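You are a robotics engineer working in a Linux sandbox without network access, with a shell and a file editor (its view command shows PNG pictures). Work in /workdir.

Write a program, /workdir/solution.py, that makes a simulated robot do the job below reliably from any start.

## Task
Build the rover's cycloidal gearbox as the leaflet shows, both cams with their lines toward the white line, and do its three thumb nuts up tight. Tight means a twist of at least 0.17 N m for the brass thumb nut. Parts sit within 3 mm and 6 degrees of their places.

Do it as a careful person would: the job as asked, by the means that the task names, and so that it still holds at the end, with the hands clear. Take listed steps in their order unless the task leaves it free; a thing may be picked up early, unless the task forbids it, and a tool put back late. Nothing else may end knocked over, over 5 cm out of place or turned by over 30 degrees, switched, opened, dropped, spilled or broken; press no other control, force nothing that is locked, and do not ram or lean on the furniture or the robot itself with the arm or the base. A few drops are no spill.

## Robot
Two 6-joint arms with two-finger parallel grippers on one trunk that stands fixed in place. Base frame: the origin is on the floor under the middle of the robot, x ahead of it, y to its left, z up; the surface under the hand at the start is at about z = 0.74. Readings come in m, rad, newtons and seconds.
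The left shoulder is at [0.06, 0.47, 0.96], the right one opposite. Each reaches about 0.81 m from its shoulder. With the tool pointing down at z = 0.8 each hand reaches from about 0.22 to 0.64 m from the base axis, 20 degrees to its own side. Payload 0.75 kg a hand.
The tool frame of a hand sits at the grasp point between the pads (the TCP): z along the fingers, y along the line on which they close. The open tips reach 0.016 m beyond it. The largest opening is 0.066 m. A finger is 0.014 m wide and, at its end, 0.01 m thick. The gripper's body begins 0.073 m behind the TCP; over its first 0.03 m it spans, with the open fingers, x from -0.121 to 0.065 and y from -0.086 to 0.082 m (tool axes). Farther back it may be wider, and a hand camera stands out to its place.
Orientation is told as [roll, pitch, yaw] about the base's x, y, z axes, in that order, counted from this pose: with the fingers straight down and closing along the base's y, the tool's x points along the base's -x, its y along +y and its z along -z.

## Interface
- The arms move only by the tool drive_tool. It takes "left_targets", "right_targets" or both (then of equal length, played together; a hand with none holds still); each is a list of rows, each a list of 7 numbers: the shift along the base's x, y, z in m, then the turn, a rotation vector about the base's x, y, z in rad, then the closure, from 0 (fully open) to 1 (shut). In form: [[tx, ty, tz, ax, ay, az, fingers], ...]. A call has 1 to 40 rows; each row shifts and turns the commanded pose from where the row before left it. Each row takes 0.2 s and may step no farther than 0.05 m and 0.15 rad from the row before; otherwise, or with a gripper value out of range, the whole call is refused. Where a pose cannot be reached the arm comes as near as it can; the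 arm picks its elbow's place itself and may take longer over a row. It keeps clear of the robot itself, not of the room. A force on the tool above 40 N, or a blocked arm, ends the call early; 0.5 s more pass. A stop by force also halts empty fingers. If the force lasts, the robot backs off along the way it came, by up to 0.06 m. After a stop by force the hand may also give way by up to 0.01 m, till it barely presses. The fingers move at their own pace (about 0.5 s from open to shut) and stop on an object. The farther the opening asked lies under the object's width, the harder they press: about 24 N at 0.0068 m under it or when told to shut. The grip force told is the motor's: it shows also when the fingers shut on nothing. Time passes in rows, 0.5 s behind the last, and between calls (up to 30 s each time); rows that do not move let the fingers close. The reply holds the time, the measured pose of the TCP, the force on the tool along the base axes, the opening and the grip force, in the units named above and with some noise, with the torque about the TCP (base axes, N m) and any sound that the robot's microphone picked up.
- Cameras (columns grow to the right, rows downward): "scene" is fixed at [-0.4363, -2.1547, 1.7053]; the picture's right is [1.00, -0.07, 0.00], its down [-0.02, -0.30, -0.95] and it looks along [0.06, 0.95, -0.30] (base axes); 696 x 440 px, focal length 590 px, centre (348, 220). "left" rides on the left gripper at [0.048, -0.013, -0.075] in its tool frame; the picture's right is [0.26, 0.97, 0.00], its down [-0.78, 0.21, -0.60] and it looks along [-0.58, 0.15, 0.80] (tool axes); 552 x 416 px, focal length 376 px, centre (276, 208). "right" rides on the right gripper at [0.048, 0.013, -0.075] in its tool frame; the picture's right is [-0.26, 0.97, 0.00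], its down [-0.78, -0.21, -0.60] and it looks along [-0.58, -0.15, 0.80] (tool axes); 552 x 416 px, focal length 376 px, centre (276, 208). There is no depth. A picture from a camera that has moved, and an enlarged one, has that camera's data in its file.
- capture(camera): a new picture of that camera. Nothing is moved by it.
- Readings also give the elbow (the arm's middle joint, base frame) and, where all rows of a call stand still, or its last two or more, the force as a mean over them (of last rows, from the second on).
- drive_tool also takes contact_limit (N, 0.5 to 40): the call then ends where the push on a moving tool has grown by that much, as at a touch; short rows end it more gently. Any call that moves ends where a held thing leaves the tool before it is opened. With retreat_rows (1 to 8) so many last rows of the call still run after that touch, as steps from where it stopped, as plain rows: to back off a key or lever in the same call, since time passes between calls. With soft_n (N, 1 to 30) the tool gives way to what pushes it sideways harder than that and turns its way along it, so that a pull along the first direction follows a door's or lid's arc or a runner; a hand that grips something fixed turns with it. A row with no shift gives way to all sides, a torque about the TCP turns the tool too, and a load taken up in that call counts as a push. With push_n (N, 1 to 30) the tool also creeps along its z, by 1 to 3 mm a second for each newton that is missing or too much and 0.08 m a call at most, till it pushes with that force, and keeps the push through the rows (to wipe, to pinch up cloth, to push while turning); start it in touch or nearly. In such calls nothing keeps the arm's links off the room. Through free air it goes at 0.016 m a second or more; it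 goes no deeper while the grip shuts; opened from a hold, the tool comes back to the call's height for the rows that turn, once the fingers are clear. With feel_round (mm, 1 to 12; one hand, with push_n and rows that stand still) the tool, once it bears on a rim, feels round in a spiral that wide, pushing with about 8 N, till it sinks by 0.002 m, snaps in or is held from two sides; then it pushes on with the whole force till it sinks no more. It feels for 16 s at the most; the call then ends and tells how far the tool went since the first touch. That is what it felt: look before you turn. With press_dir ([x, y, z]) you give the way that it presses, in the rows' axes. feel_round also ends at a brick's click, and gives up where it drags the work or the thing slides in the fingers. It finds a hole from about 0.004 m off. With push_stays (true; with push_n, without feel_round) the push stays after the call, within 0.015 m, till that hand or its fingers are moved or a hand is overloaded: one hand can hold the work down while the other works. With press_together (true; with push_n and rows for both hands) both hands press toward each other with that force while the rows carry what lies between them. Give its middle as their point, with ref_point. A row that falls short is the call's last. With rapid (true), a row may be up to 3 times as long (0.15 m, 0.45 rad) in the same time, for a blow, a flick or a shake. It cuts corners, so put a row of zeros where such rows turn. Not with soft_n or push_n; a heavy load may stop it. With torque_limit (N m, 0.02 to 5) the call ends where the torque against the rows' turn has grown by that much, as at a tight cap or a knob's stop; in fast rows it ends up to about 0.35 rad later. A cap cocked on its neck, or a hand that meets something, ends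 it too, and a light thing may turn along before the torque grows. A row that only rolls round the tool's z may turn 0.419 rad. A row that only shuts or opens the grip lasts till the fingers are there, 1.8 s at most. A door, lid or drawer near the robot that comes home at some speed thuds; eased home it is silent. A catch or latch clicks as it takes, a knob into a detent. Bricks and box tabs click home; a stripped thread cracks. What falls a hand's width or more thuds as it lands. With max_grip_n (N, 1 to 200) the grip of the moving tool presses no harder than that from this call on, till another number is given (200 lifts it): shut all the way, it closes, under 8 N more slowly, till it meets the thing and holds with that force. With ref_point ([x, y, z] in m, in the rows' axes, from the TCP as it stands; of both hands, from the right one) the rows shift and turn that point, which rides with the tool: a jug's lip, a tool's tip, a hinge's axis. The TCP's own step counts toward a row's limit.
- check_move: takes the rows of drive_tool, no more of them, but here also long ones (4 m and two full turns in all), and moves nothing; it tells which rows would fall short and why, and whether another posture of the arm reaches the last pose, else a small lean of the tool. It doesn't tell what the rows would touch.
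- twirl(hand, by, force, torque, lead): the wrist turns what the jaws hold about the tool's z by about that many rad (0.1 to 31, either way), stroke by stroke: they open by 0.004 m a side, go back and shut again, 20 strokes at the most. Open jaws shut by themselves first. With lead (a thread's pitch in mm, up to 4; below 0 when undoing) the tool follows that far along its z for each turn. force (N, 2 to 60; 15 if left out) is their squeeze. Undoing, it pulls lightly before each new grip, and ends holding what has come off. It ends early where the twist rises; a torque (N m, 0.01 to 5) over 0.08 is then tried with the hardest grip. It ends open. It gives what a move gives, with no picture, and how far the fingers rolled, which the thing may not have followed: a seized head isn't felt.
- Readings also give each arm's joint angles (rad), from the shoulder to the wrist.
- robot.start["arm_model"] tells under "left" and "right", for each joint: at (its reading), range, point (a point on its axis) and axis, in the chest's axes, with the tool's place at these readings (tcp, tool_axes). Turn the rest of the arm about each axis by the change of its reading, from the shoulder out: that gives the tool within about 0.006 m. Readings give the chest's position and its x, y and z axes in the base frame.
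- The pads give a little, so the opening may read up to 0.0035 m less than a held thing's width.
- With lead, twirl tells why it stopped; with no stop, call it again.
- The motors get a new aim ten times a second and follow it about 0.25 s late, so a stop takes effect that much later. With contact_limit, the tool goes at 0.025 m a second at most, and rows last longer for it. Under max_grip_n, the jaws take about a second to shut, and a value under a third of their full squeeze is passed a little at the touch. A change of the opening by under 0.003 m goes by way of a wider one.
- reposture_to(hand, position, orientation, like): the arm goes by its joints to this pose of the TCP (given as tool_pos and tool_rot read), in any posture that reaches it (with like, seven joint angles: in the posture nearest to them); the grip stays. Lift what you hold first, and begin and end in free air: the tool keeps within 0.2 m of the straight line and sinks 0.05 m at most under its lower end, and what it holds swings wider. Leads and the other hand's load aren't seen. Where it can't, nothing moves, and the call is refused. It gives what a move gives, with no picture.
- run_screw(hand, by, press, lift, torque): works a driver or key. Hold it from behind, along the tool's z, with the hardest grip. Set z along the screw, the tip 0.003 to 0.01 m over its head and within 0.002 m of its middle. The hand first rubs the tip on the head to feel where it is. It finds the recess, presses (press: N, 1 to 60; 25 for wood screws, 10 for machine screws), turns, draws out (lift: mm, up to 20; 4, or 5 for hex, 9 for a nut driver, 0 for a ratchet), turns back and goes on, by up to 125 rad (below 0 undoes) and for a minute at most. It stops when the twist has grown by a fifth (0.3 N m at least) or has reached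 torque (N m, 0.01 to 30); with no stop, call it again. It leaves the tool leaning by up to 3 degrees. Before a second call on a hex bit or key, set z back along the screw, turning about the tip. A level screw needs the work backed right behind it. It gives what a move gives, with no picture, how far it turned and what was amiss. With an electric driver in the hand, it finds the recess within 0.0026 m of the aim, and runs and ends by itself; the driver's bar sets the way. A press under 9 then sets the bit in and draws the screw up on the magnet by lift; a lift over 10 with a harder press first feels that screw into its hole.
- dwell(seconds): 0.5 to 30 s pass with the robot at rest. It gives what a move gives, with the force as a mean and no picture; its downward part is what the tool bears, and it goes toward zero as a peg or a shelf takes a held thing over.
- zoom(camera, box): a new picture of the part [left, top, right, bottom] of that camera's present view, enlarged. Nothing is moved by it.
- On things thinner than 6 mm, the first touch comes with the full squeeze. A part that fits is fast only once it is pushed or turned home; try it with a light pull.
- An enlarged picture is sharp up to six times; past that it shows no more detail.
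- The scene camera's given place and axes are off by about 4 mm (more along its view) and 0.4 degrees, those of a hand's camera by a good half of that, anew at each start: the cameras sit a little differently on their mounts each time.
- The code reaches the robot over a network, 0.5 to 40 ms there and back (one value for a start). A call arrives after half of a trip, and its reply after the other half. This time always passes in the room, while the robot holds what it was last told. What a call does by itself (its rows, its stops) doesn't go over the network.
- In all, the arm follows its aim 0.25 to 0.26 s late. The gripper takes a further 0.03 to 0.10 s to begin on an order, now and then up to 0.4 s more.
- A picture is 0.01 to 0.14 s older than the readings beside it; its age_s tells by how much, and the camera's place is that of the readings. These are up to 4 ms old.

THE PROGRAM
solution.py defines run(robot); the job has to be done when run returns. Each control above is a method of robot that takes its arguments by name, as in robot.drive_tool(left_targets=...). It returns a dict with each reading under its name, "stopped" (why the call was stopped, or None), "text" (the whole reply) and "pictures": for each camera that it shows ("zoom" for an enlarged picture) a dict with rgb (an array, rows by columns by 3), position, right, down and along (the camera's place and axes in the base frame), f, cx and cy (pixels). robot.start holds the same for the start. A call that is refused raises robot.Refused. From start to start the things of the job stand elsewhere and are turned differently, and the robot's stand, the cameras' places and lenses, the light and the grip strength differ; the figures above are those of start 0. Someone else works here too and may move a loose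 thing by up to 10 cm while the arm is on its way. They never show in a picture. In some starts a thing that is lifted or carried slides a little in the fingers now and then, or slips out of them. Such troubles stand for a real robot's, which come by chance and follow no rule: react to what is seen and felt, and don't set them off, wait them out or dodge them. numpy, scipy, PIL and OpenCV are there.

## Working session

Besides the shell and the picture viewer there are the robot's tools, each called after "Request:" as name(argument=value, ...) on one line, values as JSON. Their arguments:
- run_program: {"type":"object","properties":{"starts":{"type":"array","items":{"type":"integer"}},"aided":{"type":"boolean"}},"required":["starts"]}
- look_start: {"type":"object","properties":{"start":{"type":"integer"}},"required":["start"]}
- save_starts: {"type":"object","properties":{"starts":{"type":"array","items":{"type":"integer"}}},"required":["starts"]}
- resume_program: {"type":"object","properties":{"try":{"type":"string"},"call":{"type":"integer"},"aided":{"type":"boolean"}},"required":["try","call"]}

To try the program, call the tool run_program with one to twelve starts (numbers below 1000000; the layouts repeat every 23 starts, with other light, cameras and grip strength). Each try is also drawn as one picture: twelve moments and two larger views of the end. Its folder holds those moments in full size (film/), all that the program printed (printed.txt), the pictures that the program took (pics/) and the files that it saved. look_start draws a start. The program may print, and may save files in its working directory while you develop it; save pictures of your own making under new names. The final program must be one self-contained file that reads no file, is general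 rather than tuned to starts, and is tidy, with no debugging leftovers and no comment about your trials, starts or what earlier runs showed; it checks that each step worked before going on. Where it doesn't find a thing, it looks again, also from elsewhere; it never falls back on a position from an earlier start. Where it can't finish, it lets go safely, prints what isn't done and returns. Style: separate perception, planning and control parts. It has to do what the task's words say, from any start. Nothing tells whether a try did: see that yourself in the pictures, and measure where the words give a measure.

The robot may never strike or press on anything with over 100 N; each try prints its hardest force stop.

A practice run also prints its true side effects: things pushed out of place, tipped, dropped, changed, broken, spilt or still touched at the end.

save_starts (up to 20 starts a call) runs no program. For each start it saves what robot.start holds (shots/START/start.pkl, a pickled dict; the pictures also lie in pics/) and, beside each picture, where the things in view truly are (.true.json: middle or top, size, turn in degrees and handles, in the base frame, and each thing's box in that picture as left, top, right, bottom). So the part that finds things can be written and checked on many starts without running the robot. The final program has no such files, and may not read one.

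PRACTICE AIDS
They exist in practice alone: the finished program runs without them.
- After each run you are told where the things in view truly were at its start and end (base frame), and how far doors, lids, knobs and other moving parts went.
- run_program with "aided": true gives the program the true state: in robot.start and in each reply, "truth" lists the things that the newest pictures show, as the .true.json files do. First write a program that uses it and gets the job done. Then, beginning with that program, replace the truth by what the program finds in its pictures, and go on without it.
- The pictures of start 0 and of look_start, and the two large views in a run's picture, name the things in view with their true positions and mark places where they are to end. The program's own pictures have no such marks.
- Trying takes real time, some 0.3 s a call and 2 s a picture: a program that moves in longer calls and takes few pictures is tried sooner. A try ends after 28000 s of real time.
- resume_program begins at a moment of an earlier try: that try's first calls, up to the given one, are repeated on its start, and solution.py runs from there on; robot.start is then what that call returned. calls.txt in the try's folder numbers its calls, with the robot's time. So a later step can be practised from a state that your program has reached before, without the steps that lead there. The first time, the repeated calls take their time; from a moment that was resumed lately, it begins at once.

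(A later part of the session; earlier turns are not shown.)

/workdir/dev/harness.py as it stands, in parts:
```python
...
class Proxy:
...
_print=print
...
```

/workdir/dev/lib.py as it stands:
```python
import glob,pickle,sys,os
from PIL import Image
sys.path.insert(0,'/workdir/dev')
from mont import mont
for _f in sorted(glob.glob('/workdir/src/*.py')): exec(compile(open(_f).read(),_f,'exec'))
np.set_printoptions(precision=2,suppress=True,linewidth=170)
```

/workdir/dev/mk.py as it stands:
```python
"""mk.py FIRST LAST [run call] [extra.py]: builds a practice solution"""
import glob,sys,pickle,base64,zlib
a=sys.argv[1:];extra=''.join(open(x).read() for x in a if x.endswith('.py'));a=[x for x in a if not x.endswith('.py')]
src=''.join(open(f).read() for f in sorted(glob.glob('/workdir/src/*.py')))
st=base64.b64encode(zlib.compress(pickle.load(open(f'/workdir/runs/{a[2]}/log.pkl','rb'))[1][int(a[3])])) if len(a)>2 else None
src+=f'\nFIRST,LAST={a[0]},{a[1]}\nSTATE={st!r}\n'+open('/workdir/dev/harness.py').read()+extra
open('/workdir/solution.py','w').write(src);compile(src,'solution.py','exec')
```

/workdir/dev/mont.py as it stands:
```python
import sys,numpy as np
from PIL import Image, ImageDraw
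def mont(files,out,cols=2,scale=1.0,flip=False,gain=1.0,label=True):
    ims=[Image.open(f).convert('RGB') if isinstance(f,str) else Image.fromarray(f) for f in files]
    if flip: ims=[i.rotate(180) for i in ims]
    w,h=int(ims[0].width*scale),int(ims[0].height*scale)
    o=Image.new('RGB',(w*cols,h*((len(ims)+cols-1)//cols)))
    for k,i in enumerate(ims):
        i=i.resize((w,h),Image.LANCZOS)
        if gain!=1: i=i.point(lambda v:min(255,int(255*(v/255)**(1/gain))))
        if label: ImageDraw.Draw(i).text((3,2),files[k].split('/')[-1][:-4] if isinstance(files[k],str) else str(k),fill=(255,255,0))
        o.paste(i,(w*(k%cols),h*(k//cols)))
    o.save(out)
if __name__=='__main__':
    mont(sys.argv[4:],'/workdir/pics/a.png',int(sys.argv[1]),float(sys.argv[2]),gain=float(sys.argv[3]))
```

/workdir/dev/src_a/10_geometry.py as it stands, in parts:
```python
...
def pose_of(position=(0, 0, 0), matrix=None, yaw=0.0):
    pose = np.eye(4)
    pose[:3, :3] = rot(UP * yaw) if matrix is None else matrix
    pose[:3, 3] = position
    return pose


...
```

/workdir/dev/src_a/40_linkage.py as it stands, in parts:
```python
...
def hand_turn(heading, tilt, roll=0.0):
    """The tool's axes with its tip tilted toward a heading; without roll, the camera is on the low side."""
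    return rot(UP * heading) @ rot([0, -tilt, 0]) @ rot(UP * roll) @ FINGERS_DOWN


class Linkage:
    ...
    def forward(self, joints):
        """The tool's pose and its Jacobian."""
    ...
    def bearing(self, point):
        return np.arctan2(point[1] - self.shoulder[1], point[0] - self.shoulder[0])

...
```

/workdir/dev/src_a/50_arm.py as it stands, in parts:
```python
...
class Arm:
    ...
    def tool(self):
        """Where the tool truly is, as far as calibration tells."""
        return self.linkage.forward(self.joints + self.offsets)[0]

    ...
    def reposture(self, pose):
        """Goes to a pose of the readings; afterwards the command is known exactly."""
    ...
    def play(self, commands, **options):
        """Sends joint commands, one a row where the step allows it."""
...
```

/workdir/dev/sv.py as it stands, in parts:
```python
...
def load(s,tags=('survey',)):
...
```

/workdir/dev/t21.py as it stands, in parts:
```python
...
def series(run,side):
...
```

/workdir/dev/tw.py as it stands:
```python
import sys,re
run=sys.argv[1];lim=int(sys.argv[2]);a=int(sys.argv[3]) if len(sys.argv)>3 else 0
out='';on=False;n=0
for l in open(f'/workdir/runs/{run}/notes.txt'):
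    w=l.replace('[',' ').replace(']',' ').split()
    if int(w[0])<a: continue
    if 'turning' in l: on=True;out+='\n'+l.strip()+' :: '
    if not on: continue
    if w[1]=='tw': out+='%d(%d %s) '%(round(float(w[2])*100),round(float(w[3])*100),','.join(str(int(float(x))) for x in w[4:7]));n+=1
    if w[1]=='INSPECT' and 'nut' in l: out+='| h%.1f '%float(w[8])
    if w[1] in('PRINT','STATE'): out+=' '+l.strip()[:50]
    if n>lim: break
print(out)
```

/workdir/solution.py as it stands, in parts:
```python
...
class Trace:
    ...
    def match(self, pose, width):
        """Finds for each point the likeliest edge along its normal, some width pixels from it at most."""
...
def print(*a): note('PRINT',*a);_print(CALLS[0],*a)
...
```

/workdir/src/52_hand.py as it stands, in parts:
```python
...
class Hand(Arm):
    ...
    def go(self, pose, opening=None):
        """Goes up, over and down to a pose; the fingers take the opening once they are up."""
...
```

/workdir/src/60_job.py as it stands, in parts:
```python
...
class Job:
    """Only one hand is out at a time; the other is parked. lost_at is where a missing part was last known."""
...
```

```bash
cd /workdir/dev; grep -l "torque_limit" *.py ../runs/*/solution.py 2>/dev/null | head; cat x8.py | head -50; python - <<'E'
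from lib import *
import re,collections
C=collections.Counter()
for s in range(10):
    L,st=pickle.load(open(f'/workdir/runs/033_start{s}/log.pkl','rb'))
    for e in L:
        if e[0]=='call':
            for l in e[4].get('text','').split('\n'):
                if not re.match(r'(time_s|left_|right_|chest)',l): C[e[2],re.sub(r'[-\d.]+','#',l)[:150]]+=1
for k,v in C.most_common(30): print(v,k)
E
```

```text
x8.py
../runs/028_start6/solution.py
../runs/030_start6/solution.py
../runs/031_start6/solution.py
def run(robot):
    robot=Proxy(robot);states={}
    job=restore(robot,pickle.loads(zlib.decompress(base64.b64decode(STATE))))
    def snd(h): return [l[:75] for l in h.reply['text'].split('\n') if not l.startswith(('left','right','chest','time'))] or ''
    try:
        seat=STEPS[9][2];nut=[p for p in job.bench.parts if p.kind is NUT and p.placed][0];h,poses=job.planner.turning(nut);h.adrift=False;foot=nut.pose[:3,3].copy();foot[2]=826.6
        def stroke(angle,step,limit,**k):
            h.swing([pose_of(foot)@poses[0]],push=0);h.set_opening(0);T=h.tool()
            try: h.swing([pose_of(foot,yaw=-a)@poses[0] for a in np.arange(step,angle+1e-6,step)],push=0,torque_limit=limit,**k)
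            except Stopped: pass
            a=-difference(h.tool(),T)[5] if angle<3 else (-difference(h.tool(),T)[5])%TURN
            print(angle,step,limit,'turned %.2f'%a,h.reply[h.side+'_wrist_torque'][2],(h.tool()[:3,:3].T@(h.tool()[:3,3]-T[:3,3])).round(1),snd(h));st=h.reply['stopped']
            h.set_opening(34)
            if h.adrift: h.rise(40);h.regain();h.slide(pose_of(foot+25*UP,yaw=-a)@poses[0]);h.slide(pose_of(foot,yaw=-a)@poses[0],6)
            h.swing([pose_of(foot,yaw=-b)@poses[0] for b in np.linspace(a,0,int(abs(a)/0.13)+2)],push=0);return st
        for k in range(8):
            if stroke(1.3,0.13,0.08): break
        for lim in (0.05,0.1,0.15,0.2,0.25,0.3,0.4):
            stroke(0.52,0.13,lim);stroke(0.4,0.04,lim)
        h.rise(22);f=h.inspect(nut,seat);print('nut',f.score,difference(f.pose,seat.pose)[:3])
    except Exception: print(traceback.format_exc()[-330:])
    pickle.dump((LOG,states),open('log.pkl','wb'));open('notes.txt','w').write('\n'.join(LINES)+'\n')
5374 ('drive_tool', "right joints allow a turn about the tool's z of: [#, #]")
3447 ('drive_tool', "left joints allow a turn about the tool's z of: [#, #]")
2773 ('capture', 'taken')
1483 ('drive_tool', 'stops so far: #, the hardest at # N')
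53 ('drive_tool', 'stopped in row # (right hand): the held thing left the tool; the commanded pose is now the measured one')
31 ('reposture_to', 'stops so far: #, the hardest at # N')
24 ('drive_tool', 'stopped in row # (left hand): the held thing left the tool; the commanded pose is now the measured one')
4 ('drive_tool', 'stopped in row # (left hand): the force on the tool passed its limit at # N (the readings are from after the stop); the commanded pose is now the meas')
2 ('drive_tool', "left hand out of reach, approached as far as the arm can: row # (row #: the arm would meet the robot's body; short by # m and # rad)")
1 ('drive_tool', 'heard: thud')
1 ('drive_tool', 'stopped in row # (right hand): the force on the tool passed its limit at # N (the readings are from after the stop); the commanded pose is now the mea')
```

```bash
cd /workdir; cat runs/031_start6/printed.txt | cut -c1-200 | tail -30; python - <<'E'
import pickle
for s in range(10):
    L,st=pickle.load(open(f'/workdir/runs/033_start{s}/log.pkl','rb'))
    t=0
    for e in L:
        if e[0]=='call':
            x=e[4].get('text','')
            if 'thud' in x or 'passed its limit' in x: print(s,e[1],e[2],[l[:90] for l in x.split('\n') if 'thud' in l or 'passed' in l])
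            if s==8 and e[2]=='reposture_to': print('  repost',e[1],'%.1f'%(e[4]['time_s']-t))
            t=e[4].get('time_s',t)
E
```

```text
1.3 0.13 0.08 turned 1.30 0.06 [-1.5 -1.4  0.5] 
1.3 0.13 0.08 turned 1.30 0.11 [-0.1  0.3  0.4] 
1.3 0.13 0.08 turned 1.30 0.08 [-1.3 -1.4  0.6] 
1.3 0.13 0.08 turned 1.30 0.16 [0.7 0.1 0.5] 
1.3 0.13 0.08 turned 1.29 0.31 [3.4 0.3 1.2] 
1.3 0.13 0.08 turned 1.29 0.31 [ 1.9 -1.9  2. ] 
1.3 0.13 0.08 turned 1.30 0.27 [ 2.6 -1.5  1.2] 
1.3 0.13 0.08 turned 1.30 0.23 [ 3.6 -0.1  2.6] 
0.52 0.13 0.05 turned 0.52 0.16 [0.6 0.4 1. ] 
0.4 0.04 0.05 turned 0.39 0.14 [ 1.1 -0.2  0.4] 
0.52 0.13 0.1 turned 0.51 0.23 [ 1.5 -0.9  0.4] 
0.4 0.04 0.1 turned 0.38 0.36 [ 1.2 -0.3  0.6] 
0.52 0.13 0.15 turned 0.51 0.24 [ 0.1 -0.1  1.1] 
0.4 0.04 0.15 turned 0.38 0.37 [ 0.6 -0.1  0.7] 
0.52 0.13 0.2 turned 0.51 0.25 [ 2.6 -1.1  0.8] 
0.4 0.04 0.2 turned 0.38 0.37 [-0.6 -0.3  0.1] 
0.52 0.13 0.25 turned 0.52 0.31 [ 0.6 -0.3  0.5] 
0.4 0.04 0.25 turned 0.38 0.36 [-0.2  0.4  0.5] 
0.52 0.13 0.3 turned 0.51 0.21 [ 1.2 -0.2  1. ] 
0.4 0.04 0.3 turned 0.39 0.28 [ 1.9 -1.1  0.3] 
0.52 0.13 0.4 turned 0.51 0.17 [ 2.1 -1.5  0.5] 
0.4 0.04 0.4 turned 0.39 0.28 [ 1.6 -1.1  0.7] 
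nut 0.9833265555103701 [0.36 0.26 1.67]
0 668 drive_tool ['heard: thud']
0 932 drive_tool ['stopped in row 4 (left hand): the force on the tool passed its limit at 40 N (the readings']
2 565 drive_tool ['stopped in row 5 (right hand): the force on the tool passed its limit at 40 N (the reading']
5 2170 drive_tool ['stopped in row 6 (left hand): the force on the tool passed its limit at 40 N (the readings']
6 893 drive_tool ['stopped in row 37 (left hand): the force on the tool passed its limit at 45 N (the reading']
6 984 drive_tool ['stopped in row 7 (left hand): the force on the tool passed its limit at 40 N (the readings']
  repost 1 1.6
  repost 2 1.8
  repost 144 0.7
  repost 411 0.8
```

```bash
cd /workdir; cat > dev/x9.py <<'E'
def run(robot):
    robot=Proxy(robot);job=Job(robot);h=job.hands[0];h.reposture(h.home)
    out=[]
    for p,tilt in (((400,200,900),0),((520,60,880),0.5),((330,300,860),0)):
        goal=pose_of(p,hand_turn(h.linkage.bearing(p),tilt));h.go(goal)
        for k in range(3):
            if k==2:
                for _ in range(10): h.play([h.command])
            a=h.joints.copy();T=h.tool();t=h.reply['time_s'];F=np.array(h.reply['left_force']);h.reposture(h.linkage.forward(h.command)[0])
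            _print(k,(h.tool()-T)[:3,3].round(1),((h.joints-a)*1000).round(),'%.1f'%(h.reply['time_s']-t),F,h.reply['left_force'])
E
python dev/mk.py 0 0 dev/x9.py
```

```text
(no output)
```

Request:
run_program(starts=[0])

```text
start 0: the program ran to its end; ended at 39 s after 43 calls; force stops 0; side effects: none; picture: runs/034_start0/film.png
truly, at the start (base frame, m): ball bearing middle [0.329, -0.073, 0.744], turned 72.0 degrees; orange lobed disc middle [0.398, 0.292, 0.744], turned 38.0 degrees; red cam middle [0.395, -0.195, 0.744], turned -34.0 degrees; ball bearing middle [0.514, -0.304, 0.744], turned -61.0 degrees; blue lobed disc middle [0.49, -0.219, 0.744], turned 167.0 degrees; white roller middle [0.478, 0.301, 0.751], turned 126.0 degrees; white roller middle [0.567, 0.367, 0.751], turned 75.0 degrees; white roller middle [0.519, 0.246, 0.751], turned -129.0 degrees; white roller middle [0.321, 0.126, 0.751], turned 136.0 degrees; white roller middle [0.548, 0.123, 0.751], turned -97.0 degrees; white roller middle [0.648, 0.239, 0.751], turned 3.0 degrees; white roller middle [0.373, 0.077, 0.751], turned -170.0 degrees; output hub middle [0.431, 0.158, 0.763], turned -77.0 degrees; green gearbox cover middle [0.402, -0.416, 0.744], turned 160.0 degrees; brass thumb nut middle [0.607, 0.016, 0.748], turned -168.0 degrees; brass thumb nut middle [0.362, 0.18, 0.748], turned 2.0 degrees
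truly, at the end (base frame, m): ball bearing middle [0.329, -0.073, 0.744], turned 72.0 degrees; orange lobed disc middle [0.398, 0.292, 0.744], turned 38.0 degrees; red cam middle [0.395, -0.195, 0.744], turned -34.0 degrees; ball bearing middle [0.514, -0.304, 0.744], turned -61.0 degrees; blue lobed disc middle [0.49, -0.219, 0.744], turned 167.0 degrees; white roller middle [0.478, 0.301, 0.751], turned 126.0 degrees; white roller middle [0.567, 0.367, 0.751], turned 75.0 degrees; white roller middle [0.519, 0.246, 0.751], turned -129.0 degrees; white roller middle [0.321, 0.126, 0.751], turned 136.0 degrees; white roller middle [0.548, 0.123, 0.751], turned -97.0 degrees; white roller middle [0.648, 0.239, 0.751], turned 3.0 degrees; white roller middle [0.373, 0.077, 0.751], turned -170.0 degrees; output hub middle [0.431, 0.158, 0.763], turned -77.0 degrees; green gearbox cover middle [0.402, -0.416, 0.744], turned 160.0 degrees; brass thumb nut middle [0.607, 0.016, 0.748], turned -168.0 degrees; brass thumb nut middle [0.362, 0.18, 0.748], turned 2.0 degrees
0 [0. 0. 0.] [0. 0. 0. 0. 0. 0.] 0.8 [ 0.2  0.  -1.3] [4.2, -3.6, 0.6]
1 [0.  0.1 0. ] [-0. -0.  0.  0. -0. -0.] 0.7 [ 4.2 -3.6  0.6] [3.3, -3.0, -0.6]
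2 [-0.   0.1  0. ] [-0. -0.  0.  0. -0. -0.] 0.8 [ 2.3 -2.2 -0.4] [2.1, -1.8, 0.4]
0 [-0. -0. -0.] [-1.  0. -0.  4.  0. -3.] 0.7 [ 1.9 -2.3  0. ] [3.2, -2.8, -0.1]
1 [ 0.   0.  -0.1] [-0.  0.  0. -0. -0.  0.] 0.8 [ 3.2 -2.8 -0.1] [2.8, -2.6, -0.4]
2 [ 0.1 -0.1  0.1] [ 0.  0. -1. -0.  1.  0.] 0.8 [-3.1  3.  -1.8] [-2.9, 1.7, -0.9]
0 [ 0.1 -0.   0.1] [-0. -0. -0. -0.  0. -0.] 0.7 [-3.6  2.1 -1.9] [-2.2, 0.3, -1.9]
1 [ 0.1 -0.1  0.1] [ 0.  0. -1. -0.  0.  0.] 0.7 [-2.2  0.3 -1.9] [-1.1, 0.2, -1.4]
2 [ 0.1 -0.  -0. ] [-0.  0. -0. -0.  0. -0.] 0.7 [ 0.3  0.7 -1.3] [-0.5, -0.4, -1.3]
```

```bash
cd /workdir/dev; for s in 0 1 2 4 5 6 9; do echo "s$s: $(grep 'MOVE turning' ../runs/033_start$s/notes.txt | awk '{printf "%s:%s%s/%s ",$1,substr($4,1,1),$6,$8}' | cut -c1-150)"; done; python tw.py 033_start5 130 | cut -c1-3800
```

```text
s0: 429:r0/307 570:r0/307 600:r0/307 630:r0/307 694:l24/105 781:l24/105 795:l24/105 816:l24/105 936:l24/105 1105:l24/105 1396:r0/315 1426:r0/315 1456:r0/3
s1: 409:r36/127 540:r36/127 623:r36/127 652:r36/127 699:r36/127 710:r36/127 721:r36/127 738:r36/127 773:r36/127 800:r36/127 811:r36/127 997:r36/127 
s2: 387:r0/307 589:r0/307 671:r0/307 696:r0/307 720:r0/307 735:r0/307 758:r0/307 771:r0/307 816:r0/307 840:r0/307 852:r0/307 874:r0/307 896:r0/307 
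s4: 424:r12/142 577:r12/142 636:r12/142 668:r12/142 910:r12/142 1215:r12/142 1468:r12/142 1598:r12/142 1814:r12/142 1898:r12/142 2028:r12/142 2341:r12/142
s5: 414:r12/135 551:r12/135 562:r12/135 644:r12/135 753:r12/135 761:r12/135 782:r12/135 826:r12/135 896:r12/135 1018:l12/120 1137:l12/120 1153:l12/120 121
s6: 373:r0/307 493:r0/307 523:r0/307 553:r0/307 583:r0/307 591:r0/307 599:r0/307 622:r0/307 630:r0/307 638:r0/307 667:r0/307 676:r0/307 810:l0/307 898:l0/
s9: 454:r36/90 718:r36/90 729:r36/90 751:r36/90 792:r36/90 815:r36/90 839:r36/90 856:r36/90 889:r36/90 915:r36/90 933:r36/90 951:r36/90 963:r36/90 

414 MOVE turning right tilt 12 span 135 :: | h6.3 1(13 0,0,0) -2(-1 0,0,0) 1(5 0,0,0) | h6.9 2(-6 0,1,3) -1(0 0,1,3) 4(7 1,0,3) | h6.2 2(-16 0,0,-2) 5(0 0,0,-2) -1(-11 0,0,-2) | h5.6 4(12 0,1,2) 0(3 1,1,2) 4(14 1,0,2) | h5.3 5(12 1,2,1) 3(2 2,1,1) 0(7 2,-1,1) | h5.0 4(4 1,2,3) 0(4 2,1,3) -3(7 2,-1,3) | h4.3 12(1 1,2,1) | h4.2 5(10 -1,0,-5) | h3.8 4(5 0,2,3) -1(2 1,1,3) -1(-8 1,0,3) | h4.4 6(10 1,2,2) 2(11 1,1,2) 1(7 1,0,2) | h3.5 4(0 1,3,4) 5(7 3,2,4) 3(6 3,-1,4) | h3.5 9(6 0,2,3) 5(4 1,1,2) 3(12 2,0,2) | h3.0 3(4 0,3,2) -2(10 2,1,2) -2(4 2,0,2) | h2.2 2(6 1,3,3) -6(-3 2,1,3) 1(11 2,-1,3) | h2.1 6(3 1,3,4) 2(-9 3,1,4) 7(2 3,-1,4) | h1.6 12(12 1,2,2) | h1.1 2(-3 1,1,-4) | h0.9 9(7 1,3,2) 2(8 2,1,2) -2(4 2,-1,2) | h1.3 7(10 1,3,4) 0(13 3,1,4) 3(9 3,-1,4) | h1.2 11(23 2,7,5)  547 PRINT Trying again: the right arm ended a move| h1.2 
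551 MOVE turning right tilt 12 span 135 :: | h0.7  558 PRINT Trying again: the right arm ended a move| h0.9 
562 MOVE turning right tilt 12 span 135 :: | h1.0 10(7 0,2,2) 12(16 0,0,2) | h0.5 11(11 0,0,3) | h0.6 9(6 0,2,2) 11(34 -1,0,2) | h0.8 9(13 -1,0,3) | h0.3 14(22 0,1,3) | h0.1 7(17 -2,-1,-1) | h0.4 12(30 -1,0,0) | h0.3 10(14 -2,-1,-1) | h0.6 10(29 0,1,5) 9(12 -1,0,4) 11(22 -2,1,4) | h0.6 8(32 0,1,4) 1(-14 -1,0,3) 9(27 -3,1,3) | h0.6 11(14 0,0,4) 3(5 -3,-1,4) 3(16 -4,2,4) | h0.6 7(15 0,0,4) -6(5 -2,-1,3) 7(38 -4,2,4) | h0.8 8(31 0,0,5) -9(-4 -4,-2,4)  640 PRINT Trying again: the right arm ended a move| h0.6 
644 MOVE turning right tilt 12 span 135 :: | h1.1 17(32 0,0,-2) | h0.2 13(36 -1,0,-1) | h0.5 11(15 0,0,3) | h0.6 17(33 0,1,4) | h0.7 17(23 0,0,3) | h0.7 14(21 1,1,4) | h0.9 16(20 0,1,1) | h0.6 18(40 2,2,5) | h0.7 17(34 1,1,4) | h0.7 16(24 0,0,3) | h0.6 16(30 4,3,5) | h0.9 16(30 4,3,5) | h1.1 13(26 1,1,3) | h0.7 20(49 4,2,5) | h0.9 16(39 1,1,3) | h0.5 20(41 4,3,4) | h0.7 18(36 3,3,4) | h0.7 19(37 2,1,4) | h0.3 15(42 4,3,4) | h0.8 21(31 3,2,5) | h1.0  750 PRINT Trying again: the grip on the thumb nut | h1.0 
753 MOVE turning right tilt 12 span 135 :: | h0.8  758 PRINT Trying again: the grip on the thumb nut | h1.6 
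761 MOVE turning right tilt 12 span 135 :: | h0.6 10(29 0,1,-4) 11(13 -1,0,-3) 12(18 -2,1,0) | h0.6 16(34 1,1,5) | h0.9  778 PRINT Trying again: the right arm ended a move| h0.9 
782 MOVE turning right tilt 12 span 135 :: | h0.5 14(11 0,2,1) | h0.7 13(31 -2,-1,-2) | h0.5 23(31 1,0,4) | h0.2 21(31 1,1,4) | h0.6 18(35 0,1,2) | h0.3 16(29 1,1,5) | h0.8 19(30 0,1,4) | h0.7  823 PRINT Trying again: the grip on the thumb nut | h1.0 
826 MOVE turning right tilt 12 span 135 :: | h1.0 11(17 0,1,0) | h0.0 18(38 -1,0,-2) | h0.1 15(32 -1,0,0) | h0.5 14(36 0,1,3) | h0.5 11(41 0,1,4) | h0.6 10(15 0,2,5) 8(25 0,0,4) 5(10 -1,0,5) | h1.0 16(33 3,8,5) | h0.2 10(31 -1,0,0) | h0.0 1(13 0,2,4) 17(25 -1,0,4) | h1.0 12(27 0,0,4) | h0.5 10(24 0,0,4) | h0.5 5(10 1,3,5) 8(10 10,4,7)  892 PRINT Trying again: the right arm ended a move| h1.5 
896 MOVE turning right tilt 12 span 135 :: | h1.0 6(10 0,2,1) 13(36 0,0,1) | h0.6 12(14 0,0,1) | h0.5 17(34 0,0,2) | h-0.0 13(19 0,1,3) | h0.4 17(36 0,0,2) | h0.7 14(27 -1,0,3) | h0.8 10(20 0,0,3) | h0.2 6(1 0,2,2) 12(15 0,0,2) 
```

```bash
cd /workdir/dev; python - <<'E'
from t21 import *
for run,side,a,b in (('033_start0','right',429,700),('033_start2','right',387,600),('033_start5','right',414,560),('033_start5','right',644,750),('033_start6','right',373,600),('033_start9','right',454,720)):
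    o=[x for x in series(run,side) if a<=x[0]<=b]
    lag=np.array([x[2][5] for x in o]);tau=np.array([x[3][5] for x in o])/1000;g=np.array([x[6] for x in o])
    dl,dt=np.diff(lag),np.diff(tau);k=np.polyfit(dl,dt,1)[0];k2=1/np.polyfit(dt,dl,1)[0]
    print(run,len(o),'K %.1f %.1f'%(k,k2),'corr %.2f'%np.corrcoef(dl,dt)[0,1])
o=[x for x in series('033_start5','right') if 644<=x[0]<=690]
for x in o: print(x[0],x[5],'%.0f'%x[6],'lag %.1f tau %.2f'%(x[2][5]*1000,x[3][5]/1000),end=' | ')
print()
o=[x for x in series('033_start2','right') if 387<=x[0]<=430]
for x in o: print(x[0],x[5],'%.0f'%x[6],'lag %.1f tau %.2f'%(x[2][5]*1000,x[3][5]/1000),end=' | ')
E
```

```text
033_start0 187 K -15.4 -22.0 corr -0.84
033_start2 168 K -14.4 -21.2 corr -0.82
033_start5 118 K -10.8 -40.0 corr -0.52
033_start5 85 K -19.8 -22.7 corr -0.93
033_start6 182 K -14.9 -20.7 corr -0.85
033_start9 213 K 1.1 64.9 corr 0.13
645 5 0 lag -3.2 tau 0.05 | 646 24 0 lag -0.6 tau 0.01 | 647 8 0 lag -4.4 tau 0.04 | 649 6 0 lag -1.8 tau 0.03 | 650 2 33 lag -2.7 tau 0.07 | 651 10 33 lag 14.0 tau -0.28 | 652 2 0 lag -4.7 tau 0.12 | 654 7 0 lag -0.9 tau 0.04 | 655 2 33 lag -2.9 tau 0.01 | 656 15 34 lag 10.2 tau -0.36 | 657 2 0 lag -5.6 tau 0.09 | 659 9 0 lag -3.9 tau -0.01 | 660 2 33 lag -1.6 tau 0.01 | 661 15 33 lag 8.5 tau -0.17 | 662 2 0 lag -2.9 tau 0.08 | 664 9 0 lag -1.2 tau -0.00 | 665 2 33 lag -2.3 tau 0.05 | 666 15 33 lag 14.4 tau -0.34 | 667 2 0 lag -4.8 tau 0.07 | 669 9 0 lag -4.5 tau 0.06 | 670 2 33 lag -2.1 tau 0.01 | 671 15 33 lag 14.4 tau -0.24 | 672 2 0 lag -3.9 tau 0.05 | 674 9 0 lag 1.1 tau 0.10 | 675 2 33 lag -2.1 tau 0.02 | 676 15 33 lag 11.1 tau -0.24 | 677 2 0 lag -3.3 tau 0.04 | 679 9 0 lag -2.8 tau 0.02 | 680 2 33 lag -3.5 tau -0.04 | 681 15 33 lag 12.9 tau -0.24 | 682 2 0 lag -3.2 tau 0.05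 | 684 9 0 lag -5.6 tau 0.02 | 685 2 33 lag -0.7 tau -0.02 | 686 15 33 lag 15.2 tau -0.47 | 687 2 0 lag -3.2 tau 0.03 | 689 9 0 lag -4.4 tau -0.05 | 690 2 33 lag -3.4 tau 0.01 | 
388 27 0 lag 9.7 tau -0.05 | 389 8 0 lag 8.7 tau -0.01 | 391 6 0 lag 9.6 tau 0.02 | 392 2 30 lag 3.8 tau 0.04 | 393 13 28 lag 8.0 tau -0.01 | 394 13 29 lag 14.3 tau -0.18 | 395 13 29 lag 12.2 tau -0.13 | 396 13 29 lag 14.9 tau -0.16 | 397 13 29 lag 9.0 tau -0.14 | 398 2 0 lag 1.2 tau 0.00 | 400 40 0 lag -6.0 tau 0.09 | 401 7 0 lag 1.7 tau 0.06 | 402 2 29 lag 7.5 tau 0.03 | 403 13 29 lag 16.1 tau -0.12 | 404 2 0 lag -1.6 tau 0.08 | 406 16 0 lag 7.5 tau -0.05 | 407 2 29 lag 4.9 tau -0.00 | 408 15 29 lag 6.6 tau -0.08 | 409 2 0 lag 4.1 tau -0.00 | 411 28 0 lag 6.2 tau 0.10 | 412 2 29 lag 5.7 tau 0.00 | 413 13 29 lag 3.9 tau -0.00 | 414 13 29 lag 16.9 tau -0.11 | 415 2 0 lag 2.5 tau 0.08 | 417 8 0 lag 5.5 tau -0.08 | 418 2 29 lag 3.6 tau 0.01 | 419 15 29 lag 17.7 tau -0.14 | 420 2 0 lag 5.2 tau 0.05 | 422 9 0 lag 2.4 tau 0.09 | 423 2 29 lag 6.8 tau 0.01 | 424 15 29 lag 11.0 tau -0.09 | 425 2 0 lag 4.7 tau 0.09 | 427 28 0 lag 6.0 tau -0.01 | 428 2 29 lag 4.8 tau 0.02 | 429 13 29 lag 10.9 tau -0.12 | 430 13 29 lag 10.1 tau -0.15 | 
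```

```bash
cd /workdir/dev; python tw.py 033_start9 85 | cut -c1-2500;  python - <<'E'
from t21 import *
o=[x for x in series('033_start9','right') if 690<=x[0]<=790]
for x in o: print(x[0],x[5],'%.0f'%x[6],(x[2]*1000+x[4]*1000).round().astype(int),'tau',(x[3]/1000).round(2)) if x[6]>5 and x[5]>2 else None
E
```

```text
454 MOVE turning right tilt 36 span 90 :: | h6.2 13(0 1,2,2) | h5.4 7(4 1,1,2) | h5.5 2(-9 1,1,4) 0(-3 1,-1,4) | h5.5 -1(1 0,0,2) 3(-1 0,0,3) | h5.5 9(-1 1,1,1) 2(7 2,0,1) | h4.9 15(0 1,1,4) | h4.9 10(5 0,0,0) | h4.4 -2(8 2,1,4) 7(-11 2,0,4) | h4.5 5(3 0,0,1) 9(-8 1,0,1) | h4.1 13(-3 2,1,6) | h4.2 4(-13 0,0,2) | h4.0 -1(5 1,1,3) 12(-5 2,0,3) | h3.7 18(5 1,0,3) | h3.7 8(-1 0,0,1) | h4.0 15(2 0,0,3) | h3.4 3(-15 0,0,2) | h3.6 4(-1 0,0,2) 7(2 0,0,2) | h3.6 2(-5 0,0,3) 11(-10 0,0,3) | h3.1 13(4 1,1,6) | h2.8 17(2 0,0,2) | h2.9 12(-11 0,0,0) | h2.9 11(1 0,0,3) | h2.6 14(-2 0,0,5) | h2.6 7(-1 0,0,4) | h2.5 6(6 1,1,6) 5(3 2,0,7) | h2.4 16(7 1,1,6) | h2.1 16(-15 0,0,4) | h1.8 4(-4 0,0,5) | h2.1 -4(6 -1,-1,1) -3(10 -1,0,2) | h1.8 12(5 1,0,3) | h1.3 8(11 -1,-1,3) | h1.4 10(1 0,0,2) 0(3 0,0,3) | h1.5 9(0 1,1,7) 2(2 1,0,7) | h1.2 -6(7 0,0,3) 6(-12 0,0,3) | h0.8 -1(5 0,0,7) 2(-10 1,0,7) | h0.7 9(7 1,1,7) 10(8 1,0,7) | h0.4 8(-2 1,0,6) 2(-12 1,-1,6) | h0.3 -4(3 0,0,3) 8(6 0,0,3) | h-0.1 4(22 1,1,1) 15(1 0,0,1) | h0.0 5(10 -1,-1,2) | h0.3 14(18 2,2,4) | h-0.3 16(-5 -1,-1,2) | h0.2 24(-3 0,0,4) | h-0.2 25(6 -1,0,5) | h-0.4 17(-9 0,0,5) | h-0.4 16(15 -1,-1,4) | h0.3 7(14 -2,-1,3) | h0.1  714 PRINT Trying again: the right arm ended a move| h-0.4 
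718 MOVE turning right tilt 36 span 90 :: | h-0.8  725 PRINT Trying again: the right arm ended a move| h-0.3 
729 MOVE turning right tilt 36 span 90 :: | h-1.0 -4(0 1,1,0) 12(8 0,0,0) | h-0.0 -1(-1 0,0,2) | h-0.6  747 PRINT Trying again: the right arm ended a move| h-0.5 
751 MOVE turning right tilt 36 span 90 :: | h-0.7 -2(15 0,0,-2) -2(-2 -3,0,-2) | h-0.2 6(7 2,2,1) -6(-8 0,0,1) | h-0.1 -13(-1 1,1,0) 3(26 0,0,1) | h-0.1 -2(13 1,1,0) 2(-4 0,0,0) | h-0.2 -10(4 1,1,-1) -2(14 -1,0,0) | h-0.2  788 PRINT Trying again: the right arm ended a move| h-0.1 
792 MOVE turning right tilt 36 span 90 :: | h-0.7 9(8 1,1,-2) 11(8 1,0,-1) | h-0.0 -6(10 1,1,0) 8(-6 0,0,0) | h-0.2  811 PRINT Trying again: the right arm ended a move| h-0.5 
815 MOVE turning right tilt 36 span 90 :: | h-0.8 -16(9 0,0,0) 5(2 -1,0,0) | h-0.3 -3(2 1,0,2) -3(4 -1,0,2) 
694 15 33 [  3   7   6 -17 -16  23] tau [-0.88  0.71  2.4  -0.16  1.48 -0.1 ]
699 15 33 [  3   4  12 -15 -22  17] tau [-0.02  0.33  1.91 -0.07  1.4  -0.08]
704 15 33 [  2   7   4 -14 -18  16] tau [-0.5   0.4   0.51 -0.04  0.25 -0.07]
709 15 32 [  2   7  -1 -11 -13   8] tau [-0.79  1.1   3.01  0.05  1.79 -0.05]
736 10 33 [ 1 -5  5  6  4 -3] tau [-0.2  -1.07 -2.33 -0.14 -1.21 -0.07]
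737 10 33 [ 3 -2  5 -3 -5 10] tau [-0.44  0.23  0.07 -0.1   0.01 -0.14]
742 15 33 [ 1  1 -1  6  2  0] tau [-0.22  0.11  1.23 -0.11  0.77 -0.06]
758 10 34 [ 1 -5 -1  2  8  0] tau [-0.24 -1.37 -3.23 -0.16 -1.72 -0.15]
759 10 33 [-2  1 -8  0 -1  1] tau [-0.76  1.77  2.83  0.21  2.2  -0.03]
764 10 34 [ 2 -5  5 -6  7  7] tau [-0.32 -1.72 -3.72  0.07 -2.1   0.04]
765 10 33 [ 1  3 -6  3  3 -2] tau [-0.2  -0.49 -0.81 -0.41 -0.49 -0.11]
770 10 33 [ 0  0 -3  7 10 -8] tau [ 0.31 -0.42 -1.74 -0.08 -1.21 -0.07]
771 10 33 [ 2  4 -8  1  3  5] tau [-2.    2.37  3.28 -0.02  2.33 -0.2 ]
776 10 33 [ 1 -6  5  0  6  1] tau [-0.34  0.33 -0.35 -0.12 -0.44 -0.1 ]
777 10 34 [ 1 -3  5  1 -6  4] tau [ 0.08  0.15 -0.45 -0.19 -0.53 -0.06]
782 10 33 [ 1 -4  1  6  6 -6] tau [-0.63 -1.57 -3.45 -0.18 -1.91 -0.07]
783 10 33 [ 0  1 -3 -1 -4  1] tau [-1.96  2.34  4.4   0.22  3.64 -0.1 ]
```

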